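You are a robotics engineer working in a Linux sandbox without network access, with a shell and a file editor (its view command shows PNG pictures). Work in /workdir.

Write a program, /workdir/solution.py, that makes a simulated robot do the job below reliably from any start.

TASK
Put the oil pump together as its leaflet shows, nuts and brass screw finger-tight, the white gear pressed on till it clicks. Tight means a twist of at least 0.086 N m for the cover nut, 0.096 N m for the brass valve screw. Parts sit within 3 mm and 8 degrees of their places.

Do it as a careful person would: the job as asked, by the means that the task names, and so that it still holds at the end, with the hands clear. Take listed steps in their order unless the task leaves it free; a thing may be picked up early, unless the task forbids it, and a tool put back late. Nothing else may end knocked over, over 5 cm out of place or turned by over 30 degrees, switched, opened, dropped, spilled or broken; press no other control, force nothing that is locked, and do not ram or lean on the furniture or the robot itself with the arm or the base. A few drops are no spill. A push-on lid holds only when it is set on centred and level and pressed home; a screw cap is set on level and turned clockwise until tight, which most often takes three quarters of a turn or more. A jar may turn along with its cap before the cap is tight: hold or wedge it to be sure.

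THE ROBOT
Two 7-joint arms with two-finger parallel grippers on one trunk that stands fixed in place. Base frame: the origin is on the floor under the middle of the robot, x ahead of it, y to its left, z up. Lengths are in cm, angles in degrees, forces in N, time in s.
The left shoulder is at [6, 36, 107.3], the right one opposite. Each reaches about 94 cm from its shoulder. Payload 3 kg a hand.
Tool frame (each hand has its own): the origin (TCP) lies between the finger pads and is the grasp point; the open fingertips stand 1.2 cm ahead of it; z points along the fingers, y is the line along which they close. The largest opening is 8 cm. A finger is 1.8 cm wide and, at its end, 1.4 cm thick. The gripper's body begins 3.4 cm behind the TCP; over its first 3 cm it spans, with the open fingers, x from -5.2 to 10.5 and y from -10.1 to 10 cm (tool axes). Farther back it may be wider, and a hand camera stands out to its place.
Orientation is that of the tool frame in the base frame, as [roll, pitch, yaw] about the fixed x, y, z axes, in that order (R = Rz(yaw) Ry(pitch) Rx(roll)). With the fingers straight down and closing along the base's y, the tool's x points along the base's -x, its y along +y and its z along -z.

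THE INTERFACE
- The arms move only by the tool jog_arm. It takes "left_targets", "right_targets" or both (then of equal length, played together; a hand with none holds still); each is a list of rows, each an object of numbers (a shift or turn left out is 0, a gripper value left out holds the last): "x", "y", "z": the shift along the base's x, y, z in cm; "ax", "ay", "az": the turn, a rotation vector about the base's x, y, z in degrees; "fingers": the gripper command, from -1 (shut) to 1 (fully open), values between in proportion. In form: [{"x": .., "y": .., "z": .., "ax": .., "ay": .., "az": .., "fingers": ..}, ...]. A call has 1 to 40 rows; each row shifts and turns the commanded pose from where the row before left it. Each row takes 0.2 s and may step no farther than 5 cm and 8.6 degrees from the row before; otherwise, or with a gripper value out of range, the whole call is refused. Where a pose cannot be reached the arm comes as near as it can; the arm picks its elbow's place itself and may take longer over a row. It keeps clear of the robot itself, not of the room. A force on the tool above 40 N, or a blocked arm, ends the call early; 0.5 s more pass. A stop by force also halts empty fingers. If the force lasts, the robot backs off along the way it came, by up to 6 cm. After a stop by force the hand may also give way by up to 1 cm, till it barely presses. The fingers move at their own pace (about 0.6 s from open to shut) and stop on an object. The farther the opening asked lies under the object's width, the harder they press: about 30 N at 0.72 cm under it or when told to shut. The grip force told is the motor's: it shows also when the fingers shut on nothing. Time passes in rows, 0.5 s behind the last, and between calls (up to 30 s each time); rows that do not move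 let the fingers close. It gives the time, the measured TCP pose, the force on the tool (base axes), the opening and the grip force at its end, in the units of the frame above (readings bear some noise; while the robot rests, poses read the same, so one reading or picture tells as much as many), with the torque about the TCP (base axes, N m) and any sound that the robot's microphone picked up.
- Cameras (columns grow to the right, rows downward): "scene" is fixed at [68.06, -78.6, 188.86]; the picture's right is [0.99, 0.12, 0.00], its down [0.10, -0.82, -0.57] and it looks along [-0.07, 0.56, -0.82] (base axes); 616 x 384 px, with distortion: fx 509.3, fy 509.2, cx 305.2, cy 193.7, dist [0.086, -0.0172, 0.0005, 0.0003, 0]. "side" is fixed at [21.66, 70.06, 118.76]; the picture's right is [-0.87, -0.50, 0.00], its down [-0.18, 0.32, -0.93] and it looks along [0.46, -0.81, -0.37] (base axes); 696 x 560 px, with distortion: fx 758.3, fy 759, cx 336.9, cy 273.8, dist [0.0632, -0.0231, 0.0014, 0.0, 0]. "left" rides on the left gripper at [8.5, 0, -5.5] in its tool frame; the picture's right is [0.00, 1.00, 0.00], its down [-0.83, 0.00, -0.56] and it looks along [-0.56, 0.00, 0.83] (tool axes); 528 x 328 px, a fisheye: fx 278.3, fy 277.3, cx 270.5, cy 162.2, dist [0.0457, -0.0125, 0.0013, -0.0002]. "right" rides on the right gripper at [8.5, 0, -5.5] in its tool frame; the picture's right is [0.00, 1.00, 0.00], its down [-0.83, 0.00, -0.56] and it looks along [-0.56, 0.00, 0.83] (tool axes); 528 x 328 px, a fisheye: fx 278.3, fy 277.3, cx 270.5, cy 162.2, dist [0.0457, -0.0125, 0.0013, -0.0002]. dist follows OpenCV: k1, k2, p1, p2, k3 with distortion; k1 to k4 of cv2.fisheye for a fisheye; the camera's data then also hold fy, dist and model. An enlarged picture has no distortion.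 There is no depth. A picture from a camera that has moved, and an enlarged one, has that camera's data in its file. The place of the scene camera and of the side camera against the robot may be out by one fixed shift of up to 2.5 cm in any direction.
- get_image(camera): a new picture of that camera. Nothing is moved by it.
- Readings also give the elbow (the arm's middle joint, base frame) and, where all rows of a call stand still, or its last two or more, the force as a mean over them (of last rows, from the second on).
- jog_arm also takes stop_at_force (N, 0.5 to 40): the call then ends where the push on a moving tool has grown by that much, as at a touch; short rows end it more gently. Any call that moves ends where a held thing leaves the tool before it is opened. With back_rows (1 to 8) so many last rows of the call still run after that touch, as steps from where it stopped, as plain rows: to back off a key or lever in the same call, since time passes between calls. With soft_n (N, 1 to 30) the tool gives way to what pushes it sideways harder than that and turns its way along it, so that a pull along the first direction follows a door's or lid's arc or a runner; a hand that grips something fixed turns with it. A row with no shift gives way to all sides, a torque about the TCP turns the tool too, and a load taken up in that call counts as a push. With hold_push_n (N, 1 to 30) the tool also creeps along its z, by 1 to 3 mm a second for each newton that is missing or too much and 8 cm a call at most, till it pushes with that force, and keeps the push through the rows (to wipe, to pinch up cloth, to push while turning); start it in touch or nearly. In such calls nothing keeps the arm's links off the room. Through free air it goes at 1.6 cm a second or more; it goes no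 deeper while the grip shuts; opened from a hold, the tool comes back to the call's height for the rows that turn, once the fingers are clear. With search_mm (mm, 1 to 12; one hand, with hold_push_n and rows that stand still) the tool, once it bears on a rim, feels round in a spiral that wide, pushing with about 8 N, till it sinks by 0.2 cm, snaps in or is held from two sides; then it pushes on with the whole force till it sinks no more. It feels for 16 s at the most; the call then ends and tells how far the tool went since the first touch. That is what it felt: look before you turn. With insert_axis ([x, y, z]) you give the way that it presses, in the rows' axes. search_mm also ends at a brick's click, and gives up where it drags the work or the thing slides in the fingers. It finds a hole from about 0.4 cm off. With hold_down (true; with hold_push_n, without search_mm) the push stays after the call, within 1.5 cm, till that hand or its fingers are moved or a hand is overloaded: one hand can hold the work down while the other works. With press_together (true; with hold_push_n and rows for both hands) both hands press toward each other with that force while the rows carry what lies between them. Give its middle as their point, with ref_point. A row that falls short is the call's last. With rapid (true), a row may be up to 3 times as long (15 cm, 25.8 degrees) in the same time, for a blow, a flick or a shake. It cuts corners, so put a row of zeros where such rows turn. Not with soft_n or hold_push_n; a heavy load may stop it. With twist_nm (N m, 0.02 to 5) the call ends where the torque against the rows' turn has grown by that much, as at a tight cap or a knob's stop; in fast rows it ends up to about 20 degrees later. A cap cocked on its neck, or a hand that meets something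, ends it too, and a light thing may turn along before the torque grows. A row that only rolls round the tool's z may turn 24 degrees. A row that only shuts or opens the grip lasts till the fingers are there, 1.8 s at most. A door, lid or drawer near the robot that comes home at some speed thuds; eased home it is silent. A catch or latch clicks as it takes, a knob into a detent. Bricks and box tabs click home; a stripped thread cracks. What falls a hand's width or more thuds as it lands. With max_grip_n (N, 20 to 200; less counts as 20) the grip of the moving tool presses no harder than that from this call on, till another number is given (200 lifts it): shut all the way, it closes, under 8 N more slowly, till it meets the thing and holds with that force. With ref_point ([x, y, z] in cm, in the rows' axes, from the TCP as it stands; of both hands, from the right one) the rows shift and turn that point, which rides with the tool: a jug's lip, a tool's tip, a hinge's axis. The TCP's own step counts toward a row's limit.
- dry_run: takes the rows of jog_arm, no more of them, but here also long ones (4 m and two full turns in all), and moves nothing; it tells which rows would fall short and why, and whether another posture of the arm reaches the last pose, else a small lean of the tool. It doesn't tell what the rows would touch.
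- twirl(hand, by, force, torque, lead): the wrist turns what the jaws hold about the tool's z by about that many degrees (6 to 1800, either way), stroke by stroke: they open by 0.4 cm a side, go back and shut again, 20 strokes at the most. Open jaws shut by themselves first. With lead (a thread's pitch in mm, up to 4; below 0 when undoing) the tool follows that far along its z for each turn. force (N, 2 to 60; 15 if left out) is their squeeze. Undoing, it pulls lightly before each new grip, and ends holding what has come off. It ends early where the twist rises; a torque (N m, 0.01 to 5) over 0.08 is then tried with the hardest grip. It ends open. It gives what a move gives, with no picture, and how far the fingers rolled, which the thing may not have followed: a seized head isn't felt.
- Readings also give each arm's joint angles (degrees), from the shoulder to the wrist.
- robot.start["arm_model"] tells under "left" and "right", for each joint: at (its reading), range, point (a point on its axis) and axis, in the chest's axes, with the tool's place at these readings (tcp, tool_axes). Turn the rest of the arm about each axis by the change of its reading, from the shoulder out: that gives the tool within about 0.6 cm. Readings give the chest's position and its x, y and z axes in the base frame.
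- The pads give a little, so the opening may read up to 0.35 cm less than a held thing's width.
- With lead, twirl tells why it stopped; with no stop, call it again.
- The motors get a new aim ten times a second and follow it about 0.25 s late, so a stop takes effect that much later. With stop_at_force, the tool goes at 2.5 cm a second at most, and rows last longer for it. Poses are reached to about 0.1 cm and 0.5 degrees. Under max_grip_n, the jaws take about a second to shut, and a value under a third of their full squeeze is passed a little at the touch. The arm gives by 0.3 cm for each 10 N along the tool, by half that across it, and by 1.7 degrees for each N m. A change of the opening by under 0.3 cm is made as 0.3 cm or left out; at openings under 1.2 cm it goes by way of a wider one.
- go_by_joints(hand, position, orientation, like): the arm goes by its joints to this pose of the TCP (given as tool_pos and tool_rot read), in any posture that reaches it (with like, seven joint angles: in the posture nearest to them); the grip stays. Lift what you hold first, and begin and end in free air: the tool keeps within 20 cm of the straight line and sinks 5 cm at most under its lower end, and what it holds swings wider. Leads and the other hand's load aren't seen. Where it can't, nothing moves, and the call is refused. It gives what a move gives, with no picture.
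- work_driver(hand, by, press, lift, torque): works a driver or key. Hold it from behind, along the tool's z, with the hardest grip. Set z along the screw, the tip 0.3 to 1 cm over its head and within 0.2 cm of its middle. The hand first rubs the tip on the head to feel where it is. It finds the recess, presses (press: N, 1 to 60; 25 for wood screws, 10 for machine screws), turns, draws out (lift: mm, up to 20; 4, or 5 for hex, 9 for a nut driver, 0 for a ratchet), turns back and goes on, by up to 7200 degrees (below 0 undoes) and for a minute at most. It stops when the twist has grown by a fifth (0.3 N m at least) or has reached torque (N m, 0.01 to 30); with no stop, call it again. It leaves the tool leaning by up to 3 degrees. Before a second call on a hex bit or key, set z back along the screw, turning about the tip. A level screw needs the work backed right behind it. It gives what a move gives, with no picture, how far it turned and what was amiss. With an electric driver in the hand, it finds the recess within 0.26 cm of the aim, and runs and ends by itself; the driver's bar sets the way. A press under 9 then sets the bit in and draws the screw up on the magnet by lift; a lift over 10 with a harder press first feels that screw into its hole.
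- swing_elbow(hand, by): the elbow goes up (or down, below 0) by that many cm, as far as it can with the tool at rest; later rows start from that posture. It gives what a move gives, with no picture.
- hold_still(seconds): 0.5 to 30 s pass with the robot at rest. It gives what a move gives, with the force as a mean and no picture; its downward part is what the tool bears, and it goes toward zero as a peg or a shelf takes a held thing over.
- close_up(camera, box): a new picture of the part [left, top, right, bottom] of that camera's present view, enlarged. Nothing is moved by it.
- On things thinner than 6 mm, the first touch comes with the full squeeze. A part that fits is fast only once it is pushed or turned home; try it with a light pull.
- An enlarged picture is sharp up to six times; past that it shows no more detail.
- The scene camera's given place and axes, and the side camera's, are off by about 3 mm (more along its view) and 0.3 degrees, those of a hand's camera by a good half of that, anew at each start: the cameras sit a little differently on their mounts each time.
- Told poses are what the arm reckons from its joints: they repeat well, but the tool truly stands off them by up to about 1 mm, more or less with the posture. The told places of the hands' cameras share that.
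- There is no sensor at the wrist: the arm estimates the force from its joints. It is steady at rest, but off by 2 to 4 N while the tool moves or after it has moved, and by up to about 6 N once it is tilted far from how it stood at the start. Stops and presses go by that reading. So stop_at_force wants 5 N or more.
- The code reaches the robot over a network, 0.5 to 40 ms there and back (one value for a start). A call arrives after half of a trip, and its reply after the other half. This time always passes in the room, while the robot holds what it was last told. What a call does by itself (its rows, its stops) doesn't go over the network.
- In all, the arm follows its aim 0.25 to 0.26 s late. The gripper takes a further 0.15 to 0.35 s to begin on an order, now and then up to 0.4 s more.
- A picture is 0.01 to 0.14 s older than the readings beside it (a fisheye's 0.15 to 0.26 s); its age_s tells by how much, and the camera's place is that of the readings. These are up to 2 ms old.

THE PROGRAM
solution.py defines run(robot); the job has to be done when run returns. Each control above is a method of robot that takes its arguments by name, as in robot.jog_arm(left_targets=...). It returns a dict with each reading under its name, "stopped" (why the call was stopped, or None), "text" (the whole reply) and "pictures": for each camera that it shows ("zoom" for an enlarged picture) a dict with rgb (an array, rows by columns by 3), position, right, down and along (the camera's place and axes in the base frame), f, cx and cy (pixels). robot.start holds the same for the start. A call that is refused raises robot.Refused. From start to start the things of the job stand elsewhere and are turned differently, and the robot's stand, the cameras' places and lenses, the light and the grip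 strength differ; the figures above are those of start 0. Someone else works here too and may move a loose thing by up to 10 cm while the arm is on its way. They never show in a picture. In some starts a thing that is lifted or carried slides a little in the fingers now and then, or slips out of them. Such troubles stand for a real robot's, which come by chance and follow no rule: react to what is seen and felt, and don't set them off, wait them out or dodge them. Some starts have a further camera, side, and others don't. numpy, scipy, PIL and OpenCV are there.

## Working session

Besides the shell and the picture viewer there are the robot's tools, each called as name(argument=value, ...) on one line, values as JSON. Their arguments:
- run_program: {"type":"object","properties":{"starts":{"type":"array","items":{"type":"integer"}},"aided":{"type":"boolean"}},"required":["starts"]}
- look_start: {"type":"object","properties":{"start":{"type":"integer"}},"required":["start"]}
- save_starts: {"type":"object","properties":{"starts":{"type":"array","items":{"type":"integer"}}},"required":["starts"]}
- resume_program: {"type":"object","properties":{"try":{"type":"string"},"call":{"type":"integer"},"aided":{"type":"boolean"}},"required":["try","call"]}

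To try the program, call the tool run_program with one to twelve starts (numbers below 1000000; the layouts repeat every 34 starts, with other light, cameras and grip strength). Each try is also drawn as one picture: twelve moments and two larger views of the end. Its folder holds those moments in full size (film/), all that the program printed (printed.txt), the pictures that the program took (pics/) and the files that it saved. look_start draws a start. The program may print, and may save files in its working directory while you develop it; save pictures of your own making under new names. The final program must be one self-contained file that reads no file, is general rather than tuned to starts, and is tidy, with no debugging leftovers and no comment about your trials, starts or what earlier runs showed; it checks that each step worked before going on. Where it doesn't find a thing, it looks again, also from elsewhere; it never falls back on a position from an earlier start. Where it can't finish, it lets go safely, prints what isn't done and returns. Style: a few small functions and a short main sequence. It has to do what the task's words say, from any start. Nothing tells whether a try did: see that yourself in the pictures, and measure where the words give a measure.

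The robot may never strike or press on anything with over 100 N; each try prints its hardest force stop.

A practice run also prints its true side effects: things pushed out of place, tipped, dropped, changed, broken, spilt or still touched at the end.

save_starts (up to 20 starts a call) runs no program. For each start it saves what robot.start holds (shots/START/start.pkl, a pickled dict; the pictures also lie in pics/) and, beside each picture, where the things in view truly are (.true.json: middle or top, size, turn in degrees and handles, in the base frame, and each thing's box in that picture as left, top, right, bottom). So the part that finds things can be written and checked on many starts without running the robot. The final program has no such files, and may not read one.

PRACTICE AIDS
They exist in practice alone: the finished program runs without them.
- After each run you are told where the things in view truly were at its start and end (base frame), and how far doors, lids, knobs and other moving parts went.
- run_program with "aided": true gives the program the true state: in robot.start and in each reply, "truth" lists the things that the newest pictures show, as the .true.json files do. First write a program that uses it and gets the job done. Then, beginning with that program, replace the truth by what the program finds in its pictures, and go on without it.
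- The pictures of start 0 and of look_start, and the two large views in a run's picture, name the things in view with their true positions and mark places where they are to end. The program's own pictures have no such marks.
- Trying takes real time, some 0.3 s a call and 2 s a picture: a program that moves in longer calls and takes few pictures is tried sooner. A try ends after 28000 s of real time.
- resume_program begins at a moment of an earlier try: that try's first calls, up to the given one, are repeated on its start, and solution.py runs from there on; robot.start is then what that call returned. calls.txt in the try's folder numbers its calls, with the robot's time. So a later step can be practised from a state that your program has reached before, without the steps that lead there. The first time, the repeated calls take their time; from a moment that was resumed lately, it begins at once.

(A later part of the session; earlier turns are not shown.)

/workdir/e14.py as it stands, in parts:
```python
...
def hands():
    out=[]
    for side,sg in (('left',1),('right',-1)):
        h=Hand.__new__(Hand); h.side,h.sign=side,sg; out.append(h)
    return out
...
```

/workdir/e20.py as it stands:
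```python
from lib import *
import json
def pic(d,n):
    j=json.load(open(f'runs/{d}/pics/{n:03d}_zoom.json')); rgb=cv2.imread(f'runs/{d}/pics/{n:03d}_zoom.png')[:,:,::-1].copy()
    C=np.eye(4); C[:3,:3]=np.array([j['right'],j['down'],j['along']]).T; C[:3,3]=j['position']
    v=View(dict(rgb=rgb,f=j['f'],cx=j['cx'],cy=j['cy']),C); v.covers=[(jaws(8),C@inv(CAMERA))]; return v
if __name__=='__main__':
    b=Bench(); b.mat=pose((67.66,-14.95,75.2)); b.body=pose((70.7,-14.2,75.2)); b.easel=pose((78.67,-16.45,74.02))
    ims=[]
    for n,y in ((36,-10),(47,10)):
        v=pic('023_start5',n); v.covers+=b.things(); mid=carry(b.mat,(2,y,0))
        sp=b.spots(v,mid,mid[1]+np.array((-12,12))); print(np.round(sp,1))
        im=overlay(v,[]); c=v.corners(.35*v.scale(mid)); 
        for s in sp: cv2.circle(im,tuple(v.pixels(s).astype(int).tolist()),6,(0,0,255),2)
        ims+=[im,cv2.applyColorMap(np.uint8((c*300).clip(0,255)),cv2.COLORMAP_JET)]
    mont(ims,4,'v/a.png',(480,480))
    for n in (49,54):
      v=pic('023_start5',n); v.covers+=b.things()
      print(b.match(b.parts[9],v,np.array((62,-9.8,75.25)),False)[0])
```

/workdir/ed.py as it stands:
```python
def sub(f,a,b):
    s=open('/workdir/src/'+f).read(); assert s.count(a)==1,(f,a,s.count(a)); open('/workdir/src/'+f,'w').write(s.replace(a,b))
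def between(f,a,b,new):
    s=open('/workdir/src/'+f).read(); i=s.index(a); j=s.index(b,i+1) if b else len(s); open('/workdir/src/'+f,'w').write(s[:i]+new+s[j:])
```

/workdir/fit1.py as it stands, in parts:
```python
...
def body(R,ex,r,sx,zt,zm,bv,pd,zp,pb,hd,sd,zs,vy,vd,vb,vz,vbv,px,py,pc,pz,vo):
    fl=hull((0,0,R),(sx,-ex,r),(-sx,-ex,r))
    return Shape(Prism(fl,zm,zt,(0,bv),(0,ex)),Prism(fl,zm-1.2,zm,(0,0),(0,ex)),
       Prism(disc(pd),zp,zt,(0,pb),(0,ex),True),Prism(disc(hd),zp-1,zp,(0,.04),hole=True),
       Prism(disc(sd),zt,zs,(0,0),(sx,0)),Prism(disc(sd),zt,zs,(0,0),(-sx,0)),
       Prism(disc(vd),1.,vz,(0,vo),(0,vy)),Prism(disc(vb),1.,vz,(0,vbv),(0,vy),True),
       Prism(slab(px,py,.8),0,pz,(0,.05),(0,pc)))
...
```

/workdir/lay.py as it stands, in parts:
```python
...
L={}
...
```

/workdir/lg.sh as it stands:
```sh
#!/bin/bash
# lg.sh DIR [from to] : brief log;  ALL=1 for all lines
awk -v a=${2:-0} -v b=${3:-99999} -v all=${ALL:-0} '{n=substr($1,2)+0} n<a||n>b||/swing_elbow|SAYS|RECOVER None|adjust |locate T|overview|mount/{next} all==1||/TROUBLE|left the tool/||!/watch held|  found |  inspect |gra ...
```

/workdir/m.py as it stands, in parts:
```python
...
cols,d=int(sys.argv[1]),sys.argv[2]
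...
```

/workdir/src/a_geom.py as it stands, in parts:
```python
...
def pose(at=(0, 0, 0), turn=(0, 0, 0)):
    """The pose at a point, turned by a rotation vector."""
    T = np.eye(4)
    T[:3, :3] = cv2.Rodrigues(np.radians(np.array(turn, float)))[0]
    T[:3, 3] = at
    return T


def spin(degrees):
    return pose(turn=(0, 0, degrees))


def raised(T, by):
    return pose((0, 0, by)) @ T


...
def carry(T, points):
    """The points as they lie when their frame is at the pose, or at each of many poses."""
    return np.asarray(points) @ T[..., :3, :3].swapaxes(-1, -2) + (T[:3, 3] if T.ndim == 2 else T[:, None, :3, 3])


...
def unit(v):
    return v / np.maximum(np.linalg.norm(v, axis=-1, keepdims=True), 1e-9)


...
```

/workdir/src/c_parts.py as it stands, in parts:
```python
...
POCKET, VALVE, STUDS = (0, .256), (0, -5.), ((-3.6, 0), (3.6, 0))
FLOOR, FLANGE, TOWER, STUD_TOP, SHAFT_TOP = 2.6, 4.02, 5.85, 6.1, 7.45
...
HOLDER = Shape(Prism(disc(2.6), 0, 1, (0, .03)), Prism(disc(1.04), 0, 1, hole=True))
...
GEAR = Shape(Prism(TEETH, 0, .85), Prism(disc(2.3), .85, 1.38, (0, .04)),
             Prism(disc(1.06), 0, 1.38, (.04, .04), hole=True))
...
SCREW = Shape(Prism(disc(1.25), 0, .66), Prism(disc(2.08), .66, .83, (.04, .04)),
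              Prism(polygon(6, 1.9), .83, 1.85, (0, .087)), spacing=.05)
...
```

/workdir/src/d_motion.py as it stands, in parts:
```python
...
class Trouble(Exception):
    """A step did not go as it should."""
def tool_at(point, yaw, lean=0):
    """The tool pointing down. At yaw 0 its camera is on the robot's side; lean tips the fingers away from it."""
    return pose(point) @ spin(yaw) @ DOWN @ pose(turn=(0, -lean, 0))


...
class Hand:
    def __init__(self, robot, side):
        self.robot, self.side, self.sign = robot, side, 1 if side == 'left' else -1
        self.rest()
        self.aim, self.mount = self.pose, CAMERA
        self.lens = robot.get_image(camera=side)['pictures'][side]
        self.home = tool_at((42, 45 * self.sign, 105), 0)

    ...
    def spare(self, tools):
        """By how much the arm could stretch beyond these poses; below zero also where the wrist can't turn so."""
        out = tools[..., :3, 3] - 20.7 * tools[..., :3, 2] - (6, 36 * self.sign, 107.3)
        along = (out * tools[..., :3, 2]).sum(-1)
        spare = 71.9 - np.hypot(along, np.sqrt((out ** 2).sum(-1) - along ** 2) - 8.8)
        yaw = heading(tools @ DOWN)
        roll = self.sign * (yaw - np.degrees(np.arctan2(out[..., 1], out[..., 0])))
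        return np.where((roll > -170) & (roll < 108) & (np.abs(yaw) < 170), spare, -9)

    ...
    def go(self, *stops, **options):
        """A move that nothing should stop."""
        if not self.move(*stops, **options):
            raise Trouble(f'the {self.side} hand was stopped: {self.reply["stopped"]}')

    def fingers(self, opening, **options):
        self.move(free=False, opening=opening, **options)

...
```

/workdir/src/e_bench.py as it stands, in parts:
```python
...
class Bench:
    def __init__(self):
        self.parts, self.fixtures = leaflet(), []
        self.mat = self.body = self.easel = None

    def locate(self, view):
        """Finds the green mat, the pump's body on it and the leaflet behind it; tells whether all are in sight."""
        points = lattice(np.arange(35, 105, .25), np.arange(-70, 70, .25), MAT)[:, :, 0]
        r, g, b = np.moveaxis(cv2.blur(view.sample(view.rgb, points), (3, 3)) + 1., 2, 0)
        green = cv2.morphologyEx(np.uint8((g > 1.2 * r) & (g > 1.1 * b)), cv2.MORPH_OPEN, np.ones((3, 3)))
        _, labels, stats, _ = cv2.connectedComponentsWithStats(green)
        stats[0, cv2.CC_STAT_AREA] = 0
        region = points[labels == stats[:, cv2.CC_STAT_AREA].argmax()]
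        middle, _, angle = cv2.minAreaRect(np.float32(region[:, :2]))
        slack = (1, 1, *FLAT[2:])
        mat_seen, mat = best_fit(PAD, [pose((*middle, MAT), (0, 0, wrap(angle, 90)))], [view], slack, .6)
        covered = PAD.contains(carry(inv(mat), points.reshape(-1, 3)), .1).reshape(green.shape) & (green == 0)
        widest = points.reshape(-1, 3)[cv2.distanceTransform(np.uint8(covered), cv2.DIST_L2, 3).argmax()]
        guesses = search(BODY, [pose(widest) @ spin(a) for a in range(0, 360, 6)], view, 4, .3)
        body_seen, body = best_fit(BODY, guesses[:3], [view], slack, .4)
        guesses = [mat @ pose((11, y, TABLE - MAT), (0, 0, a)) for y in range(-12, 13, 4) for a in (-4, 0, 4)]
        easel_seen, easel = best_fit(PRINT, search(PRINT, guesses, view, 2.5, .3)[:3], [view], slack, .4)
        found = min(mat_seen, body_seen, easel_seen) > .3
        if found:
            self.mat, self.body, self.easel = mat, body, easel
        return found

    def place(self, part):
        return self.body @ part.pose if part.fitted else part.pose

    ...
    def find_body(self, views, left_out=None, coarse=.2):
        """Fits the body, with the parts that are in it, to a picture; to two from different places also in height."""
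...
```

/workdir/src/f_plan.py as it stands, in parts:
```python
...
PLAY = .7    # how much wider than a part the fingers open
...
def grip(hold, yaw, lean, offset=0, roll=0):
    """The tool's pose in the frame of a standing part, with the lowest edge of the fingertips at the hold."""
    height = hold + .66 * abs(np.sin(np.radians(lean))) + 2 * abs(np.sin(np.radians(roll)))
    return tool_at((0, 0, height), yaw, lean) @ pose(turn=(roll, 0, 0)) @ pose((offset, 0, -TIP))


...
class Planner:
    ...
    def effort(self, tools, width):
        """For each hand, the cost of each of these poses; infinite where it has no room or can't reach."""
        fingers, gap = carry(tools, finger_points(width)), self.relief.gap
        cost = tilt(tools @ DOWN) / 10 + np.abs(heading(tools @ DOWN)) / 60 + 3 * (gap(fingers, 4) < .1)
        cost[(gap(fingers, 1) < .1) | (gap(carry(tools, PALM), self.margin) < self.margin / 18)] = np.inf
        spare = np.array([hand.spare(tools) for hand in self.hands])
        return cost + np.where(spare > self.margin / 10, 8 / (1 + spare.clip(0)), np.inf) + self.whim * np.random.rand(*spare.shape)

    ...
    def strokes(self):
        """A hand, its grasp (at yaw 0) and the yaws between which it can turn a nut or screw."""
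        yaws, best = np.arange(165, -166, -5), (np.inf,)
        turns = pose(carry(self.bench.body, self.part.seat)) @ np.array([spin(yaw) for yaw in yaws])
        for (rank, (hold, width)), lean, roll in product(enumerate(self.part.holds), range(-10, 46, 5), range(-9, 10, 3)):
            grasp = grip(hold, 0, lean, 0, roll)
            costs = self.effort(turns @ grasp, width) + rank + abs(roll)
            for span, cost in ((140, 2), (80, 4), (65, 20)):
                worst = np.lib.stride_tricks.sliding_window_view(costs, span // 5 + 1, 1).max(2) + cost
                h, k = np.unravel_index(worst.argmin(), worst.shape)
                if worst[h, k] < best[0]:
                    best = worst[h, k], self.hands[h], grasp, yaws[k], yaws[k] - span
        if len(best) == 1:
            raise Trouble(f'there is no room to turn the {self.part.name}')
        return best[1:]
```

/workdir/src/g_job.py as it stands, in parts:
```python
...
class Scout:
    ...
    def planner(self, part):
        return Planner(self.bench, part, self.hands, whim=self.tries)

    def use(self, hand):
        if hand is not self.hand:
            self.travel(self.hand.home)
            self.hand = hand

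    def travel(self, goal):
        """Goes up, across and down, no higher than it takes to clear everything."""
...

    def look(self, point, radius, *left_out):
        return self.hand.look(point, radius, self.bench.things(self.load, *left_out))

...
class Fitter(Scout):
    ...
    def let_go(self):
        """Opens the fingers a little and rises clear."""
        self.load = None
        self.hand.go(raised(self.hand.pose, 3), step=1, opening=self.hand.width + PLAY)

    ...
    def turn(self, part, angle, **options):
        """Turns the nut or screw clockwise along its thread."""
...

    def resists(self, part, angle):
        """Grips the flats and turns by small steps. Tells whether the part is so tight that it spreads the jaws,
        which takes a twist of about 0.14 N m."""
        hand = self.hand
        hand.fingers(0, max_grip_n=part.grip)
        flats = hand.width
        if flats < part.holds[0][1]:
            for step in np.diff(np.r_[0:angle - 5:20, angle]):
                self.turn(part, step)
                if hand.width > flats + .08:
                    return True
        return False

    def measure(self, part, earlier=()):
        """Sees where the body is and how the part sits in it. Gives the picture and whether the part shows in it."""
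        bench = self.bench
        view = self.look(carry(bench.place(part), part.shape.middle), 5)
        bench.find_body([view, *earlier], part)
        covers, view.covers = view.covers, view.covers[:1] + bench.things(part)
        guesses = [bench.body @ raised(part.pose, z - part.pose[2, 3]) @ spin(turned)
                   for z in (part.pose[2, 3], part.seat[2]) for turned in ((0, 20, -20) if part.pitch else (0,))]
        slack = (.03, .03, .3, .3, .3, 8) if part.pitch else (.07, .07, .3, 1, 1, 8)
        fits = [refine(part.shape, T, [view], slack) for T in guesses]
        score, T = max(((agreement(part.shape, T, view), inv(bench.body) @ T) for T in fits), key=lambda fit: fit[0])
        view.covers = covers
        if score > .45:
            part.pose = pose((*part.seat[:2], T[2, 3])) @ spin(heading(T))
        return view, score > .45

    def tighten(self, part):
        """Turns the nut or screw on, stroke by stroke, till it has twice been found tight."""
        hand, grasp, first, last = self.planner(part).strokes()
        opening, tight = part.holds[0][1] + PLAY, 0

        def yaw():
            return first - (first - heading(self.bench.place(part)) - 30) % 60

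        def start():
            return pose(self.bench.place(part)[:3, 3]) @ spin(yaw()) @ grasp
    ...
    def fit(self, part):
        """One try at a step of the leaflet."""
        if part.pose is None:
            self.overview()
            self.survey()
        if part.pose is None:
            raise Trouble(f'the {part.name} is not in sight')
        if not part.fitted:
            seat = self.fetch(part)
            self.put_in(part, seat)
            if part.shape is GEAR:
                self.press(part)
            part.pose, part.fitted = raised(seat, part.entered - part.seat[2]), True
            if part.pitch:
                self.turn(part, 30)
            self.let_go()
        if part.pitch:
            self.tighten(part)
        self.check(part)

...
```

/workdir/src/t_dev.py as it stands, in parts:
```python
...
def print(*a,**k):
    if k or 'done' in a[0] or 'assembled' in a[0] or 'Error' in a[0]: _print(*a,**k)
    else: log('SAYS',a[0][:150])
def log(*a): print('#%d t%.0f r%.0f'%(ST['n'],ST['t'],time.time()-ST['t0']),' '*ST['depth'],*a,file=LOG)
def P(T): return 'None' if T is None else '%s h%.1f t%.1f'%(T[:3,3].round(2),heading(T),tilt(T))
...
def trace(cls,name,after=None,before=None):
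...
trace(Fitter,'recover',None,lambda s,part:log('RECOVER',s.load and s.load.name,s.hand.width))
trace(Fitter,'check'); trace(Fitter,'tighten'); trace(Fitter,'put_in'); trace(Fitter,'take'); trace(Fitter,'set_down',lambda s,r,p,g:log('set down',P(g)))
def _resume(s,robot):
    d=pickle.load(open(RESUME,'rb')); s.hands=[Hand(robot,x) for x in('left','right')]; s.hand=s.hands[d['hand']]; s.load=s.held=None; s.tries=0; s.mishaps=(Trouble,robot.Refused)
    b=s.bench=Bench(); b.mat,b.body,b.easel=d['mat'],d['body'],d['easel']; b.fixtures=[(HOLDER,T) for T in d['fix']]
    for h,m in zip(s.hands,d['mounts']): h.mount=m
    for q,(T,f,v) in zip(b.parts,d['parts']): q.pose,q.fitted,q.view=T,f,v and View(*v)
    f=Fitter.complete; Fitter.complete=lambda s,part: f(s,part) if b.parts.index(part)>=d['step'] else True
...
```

```bash
cd /workdir && cp -r src src_old4 && cat ed.py && python3 - <<'E'
from ed import *
G='src/g_job.py'; F='src/f_plan.py'
between(G,"    def resists(self","    def measure(self",'''    def resists(self, part, angle):
        """Grips the flats and turns by small steps. Tells whether the part is so tight that it spreads the jaws,
        which takes a twist of about 0.14 N m."""
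        hand = self.hand
        hand.fingers(0, max_grip_n=part.grip)
        flats = hand.width
        if flats >= part.holds[0][1]:
            part.pose = part.pose @ spin(17)    # the jaws met its corners
            return False
        for step in np.diff(np.r_[0:angle - 5:20, angle]):
            before = part.pose
            self.turn(part, step)
            if hand.width > flats + .08:
                part.pose = before
                return True
        return False

''')
sub(G,'''    def tighten(self, part):
''','''    def draw_near(self):
        """Slides the pump a little way toward the robot by its gear, unless a hand can stand upright over the valve."""
        bench, gear = self.bench, next(part for part in self.bench.parts if part.shape is GEAR)
        upright = tool_at(carry(bench.body, (*VALVE, TOWER + 2)), 0)
        nearest = max(self.hands, key=lambda hand: hand.spare(upright))
        goal = bench.first + 3.5 * unit((nearest.shoulder - bench.first) * (1, 1, 0))
        if nearest.spare(upright) > 1 or np.linalg.norm(goal - bench.body[:3, 3]) < 1:
            return
        (hold, width), middle = gear.holds[1], pose(bench.place(gear)[:3, 3])
        tools = middle @ np.array([grip(hold, *way) for way in product(range(-90, 91, 10), range(0, 31, 5))])
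        tool = self.approach(gear, tools, width, 3)
        self.measure(gear)
        self.hand.go(pose(bench.place(gear)[:3, 3] - middle[:3, 3]) @ tool, step=.4, stop_at_force=8)
        self.hand.fingers(0, max_grip_n=30)
        shift = pose((goal - bench.body[:3, 3]) * (1, 1, 0))
        self.hand.go(shift @ self.hand.pose, step=.25)
        bench.body = shift @ bench.body
        self.let_go()
        bench.find_body([self.look(bench.body[:3, 3], 10)], coarse=.5)

    def tighten(self, part):
''')
sub(G,'''    def look(self, point, radius, *left_out):
''','''    def approach(self, part, tools, width, above=0, costs=0):
        """Brings a hand, opened for this width, above the handiest of these poses near the part. Gives that pose."""
        costs = costs + self.planner(part).effort(tools, width)
        h, k = np.unravel_index(costs.argmin(), costs.shape)
        if np.isinf(costs[h, k]):
            raise Trouble(f'there is no way to get at the {part.name}')
        self.use(self.hands[h])
        self.hand.fingers(width + PLAY)
        self.travel(raised(tools[k], above))
        return tools[k]

    def look(self, point, radius, *left_out):
''')
sub(G,'''        if part.pitch:
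            self.tighten(part)
''','''        if part.shape is SCREW:
            self.draw_near()
        if part.pitch:
            self.tighten(part)
''')
sub(F,'''        for (rank, (hold, width)), lean, roll in product(enumerate(self.part.holds), range(-10, 46, 5), range(-9, 10, 3)):
            grasp = grip(hold, 0, lean, 0, roll)
''','''        for (rank, (hold, width)), lean, roll in product(enumerate(self.part.holds), range(-10, 36, 5), (0, -3, 3)):
            grasp = pose((.018 * lean, 0, 0)) @ grip(hold, 0, lean, 0, roll)    # with both ends of the flats on the pads
''')
sub(F,"costs = self.effort(turns @ grasp, width) + rank + abs(roll)","costs = self.effort(turns @ grasp, width) + 4 * rank + abs(roll)")
D='src/d_motion.py'
sub(D,"self.home = tool_at((42, 45 * self.sign, 105), 0)","self.shoulder, self.home = np.array((6, 36 * self.sign, 107.3)), tool_at((42, 45 * self.sign, 105), 0)")
sub(D,"- (6, 36 * self.sign, 107.3)\n","- self.shoulder\n")
E='src/e_bench.py'
sub(E,"self.mat = self.body = self.easel = None","self.mat = self.body = self.easel = None\n        self.first = None    # where the body was first seen")
sub(E,"            self.mat, self.body, self.easel = mat, body, easel\n","            self.mat, self.body, self.easel = mat, body, easel\n            self.first = body[:3, 3] if self.first is None else self.first\n")
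sub('src/t_dev.py',"b.fixtures=[(HOLDER,T) for T in d['fix']]","b.fixtures=[(HOLDER,T) for T in d['fix']]; b.first=b.body[:3,3]")
sub('src/t_dev.py',"trace(Fitter,'check');","trace(Fitter,'draw_near',lambda s,r,p:log('draw',P(p),'>',P(s.bench.body)),lambda s:s.bench.body); trace(Fitter,'check');")
sub('e14.py',"h.side,h.sign=side,sg;","h.side,h.sign=side,sg; h.shoulder=np.array((6,36*sg,107.3));")
E
ALL=1 W=170 ./lg.sh 028_start64 380 420; W=200 ./mv.sh 028_start64 384 394
```

```text
def sub(f,a,b):
    s=open('/workdir/src/'+f).read(); assert s.count(a)==1,(f,a,s.count(a)); open('/workdir/src/'+f,'w').write(s.replace(a,b))
def between(f,a,b,new):
    s=open('/workdir/src/'+f).read(); i=s.index(a); j=s.index(b,i+1) if b else len(s); open('/workdir/src/'+f,'w').write(s[:i]+new+s[j:])
#383 t704 inspect cover nut [ 66.27 -14.45 74.76] h-161.2 t95.3 [ 0.062 -0.075 -0.13 ] True 0.65
#383 t704 plan 23.7 right STAGE t20 w1.7 [ 65.28 -14.63 75.43] y11 l30 > [ 77.45 -19.21 76.62] y-90 l45 margin 7
#386 t708 inspect cover nut [ 66.26 -14.45 74.77] h-161.2 t94.3 [-0.014 -0.002 0.01 ] True 0.53
#390 t713 ! jog_arm [65.24, -14.66, 75.52] [0.5, 2.6, -0.2] ['stops so far: 1, the hardest at 40 N', 'stopped in row 4 (right hand): the force on the tool passed its limi
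#390 t713 TROUBLE in grasp the right hand was stopped: stopped in row 4 (right hand): the force on the tool passed its limit at 40 N (the readings are from after the stop
#391 t714 ! hold_still [65.25, -14.66, 75.52] [0.5, 2.6, -0.1] ['stops so far: 1, the hardest at 40 N']
#392 t716 ! jog_arm [65.29, -14.68, 78.5] [0.5, 2.7, -4.0] ['stops so far: 1, the hardest at 40 N']
#392 t716 ==== step 5 cover nut tries 1
#393 t721 ! jog_arm [49.29, -5.97, 108.73] [0.8, 1.4, -2.3] ['stops so far: 1, the hardest at 40 N']
#395 t727 ! jog_arm [42.06, -44.95, 104.92] [-0.3, 2.0, -0.9] ['stops so far: 1, the hardest at 40 N']
#397 t730 ! jog_arm [41.92, 44.9, 105.04] [0.7, 0.1, -0.9] ['stops so far: 1, the hardest at 40 N']
#398 t736 ! jog_arm [73.55, 0.06, 93.85] [0.8, 0.9, -1.7] ['stops so far: 1, the hardest at 40 N']
#400 t736 survey
#401 t744 ! jog_arm [41.9, 45.11, 104.87] [0.7, -1.2, -0.2] ['stops so far: 1, the hardest at 40 N']
#402 t745 ! jog_arm [42.09, -44.95, 104.94] [-0.5, -0.3, -1.0] ['stops so far: 1, the hardest at 40 N']
#403 t752 ! jog_arm [75.8, -6.15, 93.89] [-2.3, -0.3, 0.2] ['stops so far: 1, the hardest at 40 N']
#410 t753 ! jog_arm [75.8, -6.15, 93.9] [-2.4, -0.3, 0.2] ['stops so far: 1, the hardest at 40 N']
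#411 t756 ! jog_arm [79.54, -25.93, 93.93] [-0.3, 1.5, -1.5] ['stops so far: 1, the hardest at 40 N']
#384 t706.3 r 1 {} [65.16,-14.63,79.67] [-179.7,30.8,-168.9] F [-0.6,1.8,-0.7] T [-0.09,-0.04,0.11] w 2.44 
#385 t707.5 r 3 {} [65.35,-14.62,79.43] [-179.8,30.3,-169.0] F [-0.8,1.4,0.8] T [-0.02,-0.14,0.0] w 2.44 
#387 t709.1 r 3 {} [65.2,-14.65,78.46] [-180.0,29.3,-169.6] F [-0.7,1.5,0.5] T [-0.21,-0.13,0.1] w 2.44 
#388 t711.6 r 10 {saf: 8} [65.28,-14.64,75.5] [-180.0,29.3,-169.6] F [0.5,2.4,1.8] T [-0.16,0.02,0.0] w 2.44 
#390 t713.0 r 4 {} [65.24,-14.66,75.52] [179.6,29.9,-169.3] F [0.5,2.6,-0.2] T [-0.19,0.11,0.06] w 2.44 [31.2,44.5,-12.2,122.1,-7.5,-15.3,21.7] ['stops so far: 1,the hardest at 40 N','stopped in row 4
#391 t714.0 hold_still r 0 {'seconds': 0.5} [65.25,-14.66,75.52] [179.6,29.9,-169.3] F [0.5,2.6,-0.1] T [-0.19,0.09,0.07] w 2.44 [31.2,44.5,-12.1,122.1,-7.6,-15.4,21.6] ['stops so far: 1,the hardest a
#392 t716.3 r 7 {} [65.29,-14.68,78.5] [179.6,29.9,-169.3] F [0.5,2.7,-4.0] T [-0.33,-0.12,-0.04] w 3.15 [31.2,39.7,-12.3,124.3,-7.9,-12.9,21.1] ['stops so far: 1,the hardest at 40 N']
#393 t720.9 r 20 {} [49.29,-5.97,108.73] [179.9,8.2,179.8] F [0.8,1.4,-2.3] T [0.01,0.0,0.09] w 3.15 [49.8,-7.9,-13.3,126.7,-8.2,54.5,41.0] ['stops so far: 1,the hardest at 40 N']Traceback (most recent call last):
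  File "<stdin>", line 3, in <module>
  File "/workdir/ed.py", line 4, in between
    s=open('/workdir/src/'+f).read(); i=s.index(a); j=s.index(b,i+1) if b else len(s); open('/workdir/src/'+f,'w').write(s[:i]+new+s[j:])
      ~~~~^^^^^^^^^^^^^^^^^^^
FileNotFoundError: [Errno 2] No such file or directory: '/workdir/src/src/g_job.py'
```

```bash
cd /workdir && python3 - <<'E'
from ed import *
G='g_job.py'; F='f_plan.py'
between(G,"    def resists(self","    def measure(self",'''    def resists(self, part, angle):
        """Grips the flats and turns by small steps. Tells whether the part is so tight that it spreads the jaws,
        which takes a twist of about 0.14 N m."""
        hand = self.hand
        hand.fingers(0, max_grip_n=part.grip)
        flats = hand.width
        if flats >= part.holds[0][1]:
            part.pose = part.pose @ spin(17)    # the jaws met its corners
            return False
        for step in np.diff(np.r_[0:angle - 5:20, angle]):
            before = part.pose
            self.turn(part, step)
            if hand.width > flats + .08:
                part.pose = before
                return True
        return False

''')
sub(G,'''    def tighten(self, part):
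''','''    def draw_near(self):
        """Slides the pump a little way toward the robot by its gear, unless a hand can stand upright over the valve."""
        bench, gear = self.bench, next(part for part in self.bench.parts if part.shape is GEAR)
        upright = tool_at(carry(bench.body, (*VALVE, TOWER + 2)), 0)
        nearest = max(self.hands, key=lambda hand: hand.spare(upright))
        goal = bench.first + 3.5 * unit((nearest.shoulder - bench.first) * (1, 1, 0))
        if nearest.spare(upright) > 1 or np.linalg.norm(goal - bench.body[:3, 3]) < 1:
            return
        (hold, width), middle = gear.holds[1], pose(bench.place(gear)[:3, 3])
        tools = middle @ np.array([grip(hold, *way) for way in product(range(-90, 91, 10), range(0, 31, 5))])
        tool = self.approach(gear, tools, width, 3)
        self.measure(gear)
        self.hand.go(pose(bench.place(gear)[:3, 3] - middle[:3, 3]) @ tool, step=.4, stop_at_force=8)
        self.hand.fingers(0, max_grip_n=30)
        shift = pose((goal - bench.body[:3, 3]) * (1, 1, 0))
        self.hand.go(shift @ self.hand.pose, step=.25)
        bench.body = shift @ bench.body
        self.let_go()
        bench.find_body([self.look(bench.body[:3, 3], 10)], coarse=.5)

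    def tighten(self, part):
''')
sub(G,'''    def look(self, point, radius, *left_out):
''','''    def approach(self, part, tools, width, above=0, costs=0):
        """Brings a hand, opened for this width, above the handiest of these poses near the part. Gives that pose."""
        costs = costs + self.planner(part).effort(tools, width)
        h, k = np.unravel_index(costs.argmin(), costs.shape)
        if np.isinf(costs[h, k]):
            raise Trouble(f'there is no way to get at the {part.name}')
        self.use(self.hands[h])
        self.hand.fingers(width + PLAY)
        self.travel(raised(tools[k], above))
        return tools[k]

    def look(self, point, radius, *left_out):
''')
sub(G,'''        if part.pitch:
            self.tighten(part)
''','''        if part.shape is SCREW:
            self.draw_near()
        if part.pitch:
            self.tighten(part)
''')
sub(F,'''        for (rank, (hold, width)), lean, roll in product(enumerate(self.part.holds), range(-10, 46, 5), range(-9, 10, 3)):
            grasp = grip(hold, 0, lean, 0, roll)
''','''        for (rank, (hold, width)), lean, roll in product(enumerate(self.part.holds), range(-10, 36, 5), (0, -3, 3)):
            grasp = pose((.018 * lean, 0, 0)) @ grip(hold, 0, lean, 0, roll)    # with both ends of the flats on the pads
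''')
sub(F,"costs = self.effort(turns @ grasp, width) + rank + abs(roll)","costs = self.effort(turns @ grasp, width) + 4 * rank + abs(roll)")
D='d_motion.py'
sub(D,"self.home = tool_at((42, 45 * self.sign, 105), 0)","self.shoulder, self.home = np.array((6, 36 * self.sign, 107.3)), tool_at((42, 45 * self.sign, 105), 0)")
sub(D,"- (6, 36 * self.sign, 107.3)\n","- self.shoulder\n")
E='e_bench.py'
sub(E,"self.mat = self.body = self.easel = None","self.mat = self.body = self.easel = None\n        self.first = None    # where the body was first seen")
sub(E,"            self.mat, self.body, self.easel = mat, body, easel\n","            self.mat, self.body, self.easel = mat, body, easel\n            self.first = body[:3, 3] if self.first is None else self.first\n")
sub('t_dev.py',"b.fixtures=[(HOLDER,T) for T in d['fix']]","b.fixtures=[(HOLDER,T) for T in d['fix']]; b.first=b.body[:3,3]")
sub('t_dev.py',"trace(Fitter,'check');","trace(Fitter,'draw_near',lambda s,r,p:log('draw',P(p),'>',P(s.bench.body)),lambda s:s.bench.body); trace(Fitter,'check');")
sub('../e14.py',"h.side,h.sign=side,sg;","h.side,h.sign=side,sg; h.shoulder=np.array((6,36*sg,107.3));")
E
ls runs/028_start64/03[89]*jpg; SZ=450 python3 m.py 3 028_start64 0383 0386 0390; grep -n "^ *\(38[5-9]\|39[0-4]\|65[0-9]\)" runs/028_start64/calls.txt | head -12;  grep -n "^ *\(65[0-9]\)" runs/028_start36/calls.txt | cut -c1-100
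```

```text
runs/028_start64/0383_75_inspect.jpg
runs/028_start64/0386_76_inspect.jpg
runs/028_start64/0390_77_trouble.jpg
runs/028_start64/0394_78_wide.jpg
runs/028_start64/0399_79_scan.jpg
385:385 707.5 s jog_arm
386:386 707.5 s close_up
387:387 709.1 s jog_arm
388:388 711.6 s jog_arm
389:389 711.6 s close_up
390:390 713.0 s jog_arm
391:391 714.0 s hold_still
392:392 716.3 s jog_arm
393:393 720.9 s jog_arm
394:394 720.9 s close_up
650:650 1261.5 s close_up
651:651 1266.0 s jog_arm
650:650 1130.7 s jog_arm
651:651 1130.7 s close_up
652:652 1132.6 s jog_arm
653:653 1135.4 s jog_arm
654:654 1137.7 s jog_arm
655:655 1137.7 s close_up
656:656 1139.6 s jog_arm
657:657 1144.1 s jog_arm
658:658 1144.2 s close_up
659:659 1146.1 s jog_arm
```

View /workdir/v/a.png

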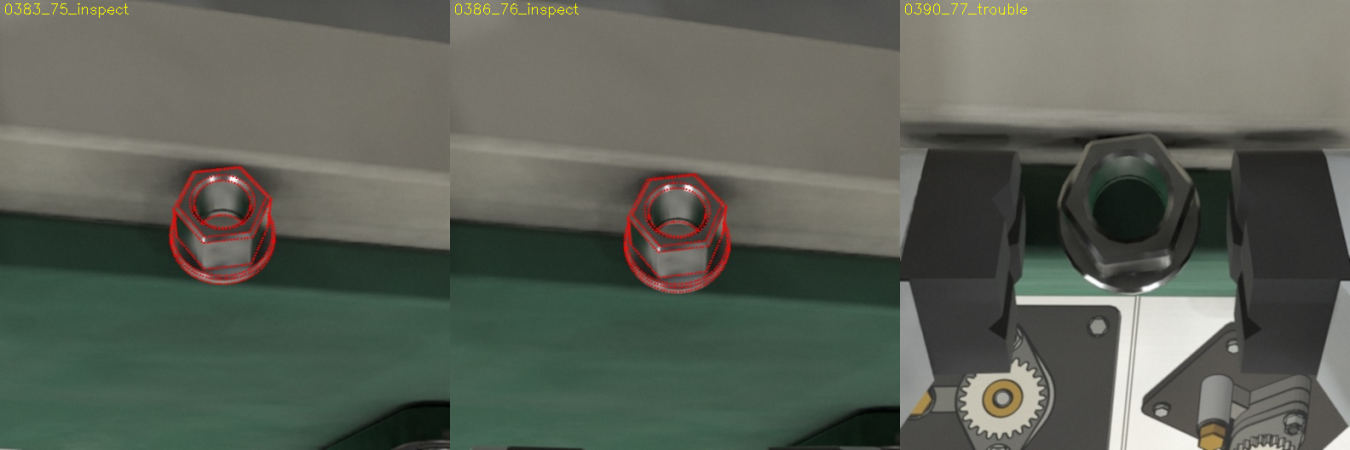

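```bash
cd /workdir && ALL=1 W=150 ./lg.sh 028_start52 | grep -v "second\|watch" | head -70; cat runs/028_start52/printed.txt | tail -20; python3 -c "
from lay import *
for t in L[18]: print(t['name'],t['centre'],t['tilt'])"
```

```text
#12 t8 ==== step 0 outer rotor tries 0
#19 t20 survey
#77 t89 found outer rotor [80.49 20.13 73.98] h50.3 t0.0 0.68
#77 t89 found inner rotor [89.08 13.34 73.98] h75.5 t0.1 0.70
#77 t89 found shaft [81.95 11.55 75.19] h89.6 t0.1 0.64
#77 t89 found cover [ 70.86 -48.71 74.59] h-34.6 t11.7 0.69
#77 t89 found cover nut [65.79 -7.14 74.01] h31.2 t0.0 0.69
#77 t89 found cover nut [ 79.12 -28.97 75.19] h51.7 t0.0 0.62
#77 t89 found drive gear [ 84.22 -43.06 75.2 ] h8.2 t0.2 0.79
#77 t89 found relief plunger [75.69 20.13 74.01] h-0.0 t0.0 0.64
#77 t89 found relief spring [75.56 2.59 75.19] h0.2 t0.0 0.78
#77 t89 found valve screw [72.47 9.33 75.23] h42.3 t0.1 0.65
#77 t89 plan 4.5 left STAGE t0 w4.2 [80.41 20.19 75.83] y-40 l5 > [73.22 -2.04 77.05] y-0 l5 margin 7
#81 t107 inspect outer rotor [80.51 20.14 73.97] h50.3 t0.3 [ 0.021 0.009 -0.01 ] True 0.68
#87 t116 grasped w 4.15 two-view [ 0.03 -0.039 -0.061] 0.68
#89 t123 lower 1.50 short -0.08 foot [-7.1 12.04 -0.11] h89.6 t0.7 [-0.2, 2.8, 0.3]
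#90 t125 set down [73.32 -2.04 75.2 ] h90.0 t0.0
#90 t125 plan 4.3 right direct w4.2 [73.31 -2.07 77.05] y-0 l5 > [ 80.51 -13.9 79.61] y36 l5 margin 7
#95 t142 inspect outer rotor [73.27 -2.03 75.14] h90.1 t0.2 [-0.147 0.037 -0.06 ] True 0.74
#100 t150 grasped w 4.15 two-view [-0.016 -0.003 0.019] 0.79
#111 t164 lower 0.70 short -0.07 foot [-0.03 0.27 3.53] h125.9 t0.3 [1.3, -0.4, -0.9]
#113 t166 measure 3.57 h126 > 2.69 h126 True 0.62 body [-0.03 0.02 0.03] 0.1
#113 t166 ==== step 1 inner rotor tries 0
#113 t166 plan 17.1 left STAGE t0 w2.8 [88.59 13.34 75.96] y0 l25 > [76.93 7.03 77.17] y-0 l25 margin 7
#117 t182 TROUBLE in inspect the inner rotor is not where it was
#119 t188 ==== step 1 inner rotor tries 1
#128 t210 survey
#191 t279 found inner rotor [97.48 14.97 74. ] h82.3 t0.1 0.72
#191 t279 found shaft [81.89 11.61 75.21] h88.5 t0.4 0.72
#191 t279 found cover [ 70.87 -48.68 74.6 ] h-34.6 t12.1 0.75
#191 t279 found cover nut [65.82 -7.14 73.99] h30.6 t0.1 0.65
#191 t279 found cover nut [ 79.08 -28.94 75.19] h49.7 t0.0 0.64
#191 t279 found drive gear [ 84.23 -43.05 75.21] h8.2 t0.1 0.81
#191 t279 found relief plunger [75.66 20.15 74.01] h0.3 t0.2 0.76
#191 t279 found relief spring [75.58 2.59 75.19] h0.6 t0.1 0.77
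#191 t279 found valve screw [72.34 9.36 75.19] h42.2 t0.2 0.72
#191 t279 TROUBLE in fetch there is no way to take the inner rotor
#193 t286 ==== step 1 inner rotor tries 2
#199 t299 survey
#247 t366 found inner rotor [97.46 14.9 74. ] h82.2 t0.1 0.71
#247 t366 found shaft [81.91 11.53 75.2 ] h1.5 t0.1 0.64
#247 t366 found cover [ 70.81 -48.66 74.65] h145.5 t12.3 0.72
#247 t366 found cover nut [65.79 -7.12 74.01] h29.6 t0.1 0.66
#247 t366 found cover nut [ 79.1 -28.96 75.2 ] h50.6 t0.1 0.62
#247 t366 found drive gear [ 84.19 -43.02 75.2 ] h8.2 t0.2 0.78
#247 t366 found relief plunger [75.68 20.13 74.01] h0.5 t0.1 0.64
#247 t366 found relief spring [75.65 2.53 75.19] h1.0 t0.1 0.78
#247 t366 found valve screw [72.44 9.32 75.21] h41.9 t0.2 0.69
#247 t366 TROUBLE in fetch there is no way to take the inner rotor
#249 t372 ==== step 1 inner rotor tries 3
#255 t384 survey
#309 t454 found inner rotor [97.5 14.97 73.99] h82.3 t0.1 0.71
#309 t454 found shaft [81.87 11.58 75.22] h3.0 t0.4 0.71
#309 t454 found cover [ 70.84 -48.69 74.66] h-34.6 t11.7 0.68
#309 t454 found cover nut [65.84 -7.12 74. ] h30.1 t0.1 0.73
#309 t454 found cover nut [ 79.12 -28.98 75.19] h51.3 t0.1 0.63
#309 t454 found drive gear [ 84.2 -43.05 75.22] h8.2 t0.1 0.80
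#309 t454 found relief plunger [75.66 20.16 74.01] h0.2 t0.0 0.66
#309 t454 found relief spring [75.61 2.6 75.19] h0.7 t0.1 0.82
#309 t454 found valve screw [72.44 9.35 75.23] h42.5 t0.1 0.65
#309 t454 TROUBLE in fetch there is no way to take the inner rotor
#311 t460 ==== step 1 inner rotor tries 4
#317 t472 survey
#375 t540 found inner rotor [97.55 14.92 74. ] h81.9 t0.1 0.73
#375 t540 found shaft [81.95 11.54 75.2 ] h89.9 t0.1 0.61
#375 t540 found cover [ 70.86 -48.72 74.58] h-34.7 t12.0 0.74
#375 t540 found cover nut [65.8 -7.13 74.01] h30.7 t0.0 0.70
#375 t540 found cover nut [ 79.06 -28.98 75.19] h51.0 t0.0 0.62
#375 t540 found drive gear [ 84.21 -43.07 75.21] h8.2 t0.1 0.80
#375 t540 found relief plunger [75.71 20.13 74.01] h0.4 t0.1 0.63
Not done: inner rotor, shaft, cover, cover nut, cover nut, drive gear, relief plunger, relief spring, valve screw
outer rotor [80.5, 20.1, 74.7] 0
inner rotor [89.1, 13.3, 74.7] 0
pump shaft [82.0, 11.5, 78.3] 0
pump cover [70.9, -49.0, 75.5] 12
relief plunger [75.7, 20.1, 74.9] 0
blue relief spring [75.7, 2.5, 76.1] 0
cover nut [79.2, -29.1, 75.7] 0
cover nut [65.9, -7.2, 74.5] 0
white drive gear [84.3, -43.2, 75.9] 0
brass valve screw [72.5, 9.3, 76.1] 0
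```

View /workdir/runs/028_start52/film.png

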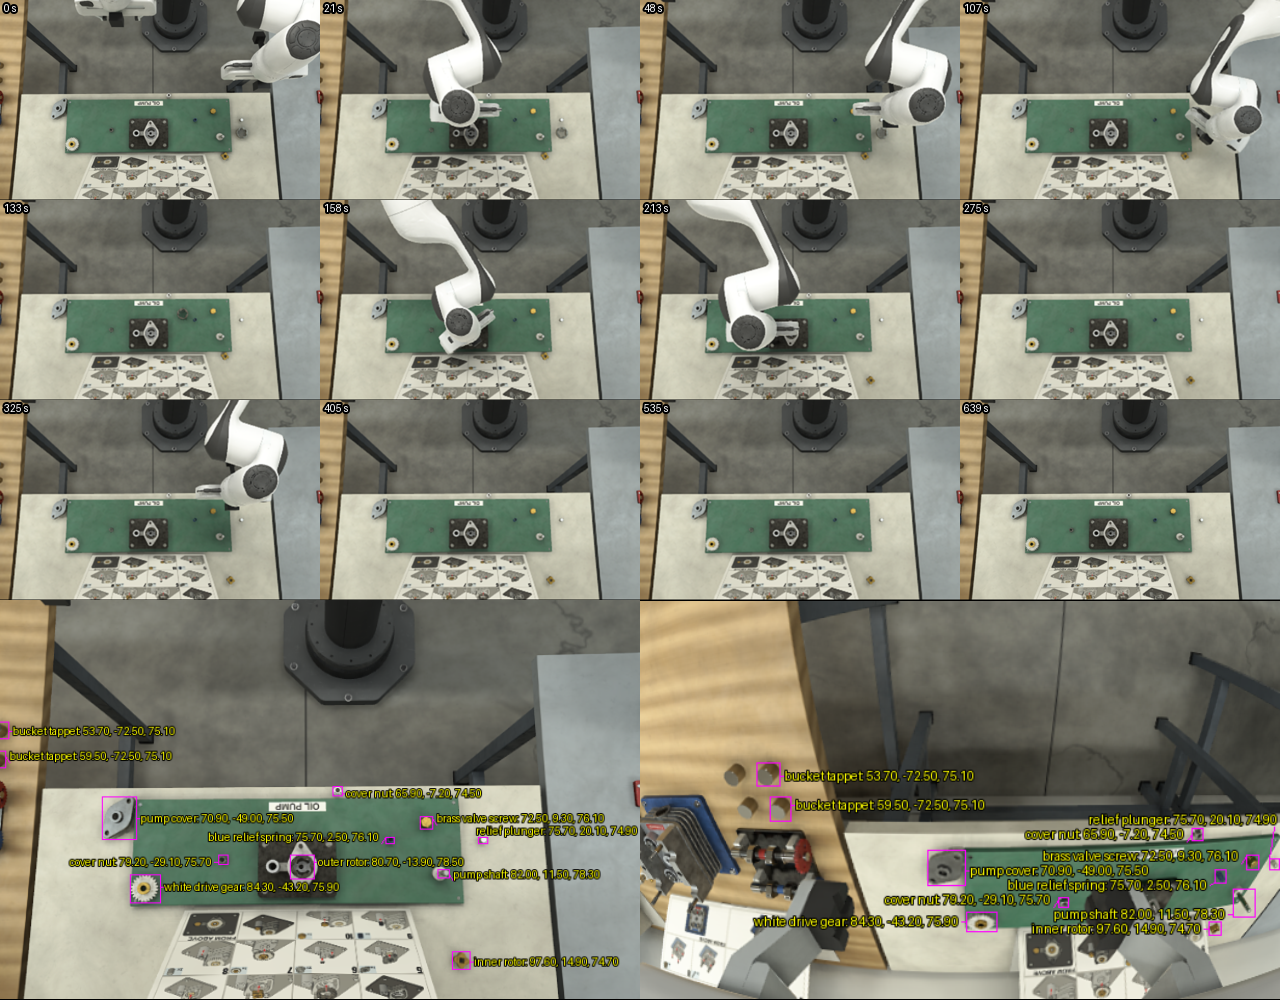

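```bash
cd /workdir && ALL=1 W=170 ./lg.sh 028_start58 565 720 | head -50; cat e23.py; python3 e23.py 028_start58 "(70.7,3.7,76.1)" 585 720
```

```text
#566 t1033 watch held [ 0.012 -0.008 0.009] [ 0.1 0.6 -0. ] 0.53 body [65.9 -4.41 75.18] h-3.5 t0.0 [ 0.027 -0.005 -0.002] 0.66
#568 t1035 watch held [-0.011 0.005 -0.004] [-0.3 -0.3 -0. ] 0.58 body [65.91 -4.41 75.21] h-3.6 t0.2 [ 0.01 -0.007 0.031] 0.64
#570 t1040 ! jog_arm [65.64, -9.37, 83.08] [-0.2, 1.5, -0.9] ['stopped in row 7 (right hand): ']
#571 t1042 lower 1.05 short -0.01 foot [ 0.04 -5. 5.07] h49.9 t0.3 [1.2, 1.9, 0.2]
#573 t1044 measure 5.05 h50 > 5.05 h50 False 0.38 body [-0.04 0.03 -0.03] -3.4
#573 t1044 ==== step 9 valve screw tries 0
#573 t1044 plan 3.5 left direct w1.9 [69.79 8.59 77.37] y14 l0 > [65.59 -9.38 82.6 ] y-53 l0 margin 7
#577 t1058 inspect valve screw [69.76 8.58 75.28] h43.4 t0.3 [-0.026 -0.007 0.033] True 0.63
#583 t1067 grasped w 1.82 two-view [ 0.016 -0.042 0.015] 0.66
#584 t1068 ! jog_arm [68.46, 3.02, 84.48] [0.4, -0.4, 0.6] ['stopped in row 5 (left hand): the held thing left the tool']
#584 t1068 TROUBLE in put_in the left hand was stopped: stopped in row 5 (left hand): the held thing left the tool
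#584 t1068 RECOVER valve screw 0.11
#586 t1072 ==== step 9 valve screw tries 1
#593 t1090 survey
#636 t1147 second valve screw [70.85 4.68 76.21] h-94.4 t87.4 > [70.89 4.66 76.12] h-97.4 t90.0 0.30
#671 t1211 second valve screw [70.74 4.69 76.23] h-35.8 t90.1 > [70.97 4.71 76.03] h-38.7 t90.1 0.31
#671 t1211 found valve screw None False
#671 t1211 TROUBLE in fit the valve screw is not in sight
#673 t1214 ==== step 9 valve screw tries 2
#682 t1234 survey
#716 t1297 second valve screw [70.69 4.68 76.23] h-96.2 t90.1 > [70.85 4.68 76.11] h-96.0 t89.9 0.24
from e20 import *
import sys
d=sys.argv[1]; pt=np.array(eval(sys.argv[2])); a,b=int(sys.argv[3]),int(sys.argv[4])
ims=[]
for f in sorted(glob.glob(f'runs/{d}/pics/*_zoom.json')):
    n=int(f.split('/')[-1].split('_')[0])
    if a<=n<=b:
        v=pic(d,n); v.covers=[]
        if v.sees(pt[None])[0]:
            im=v.rgb[:,:,::-1].copy(); cv2.putText(im,str(n),(5,25),0,.9,(0,255,255),2); ims.append(im)
print(len(ims)); mont(ims[:12],4,'v/a.png',(400,400))
21
```

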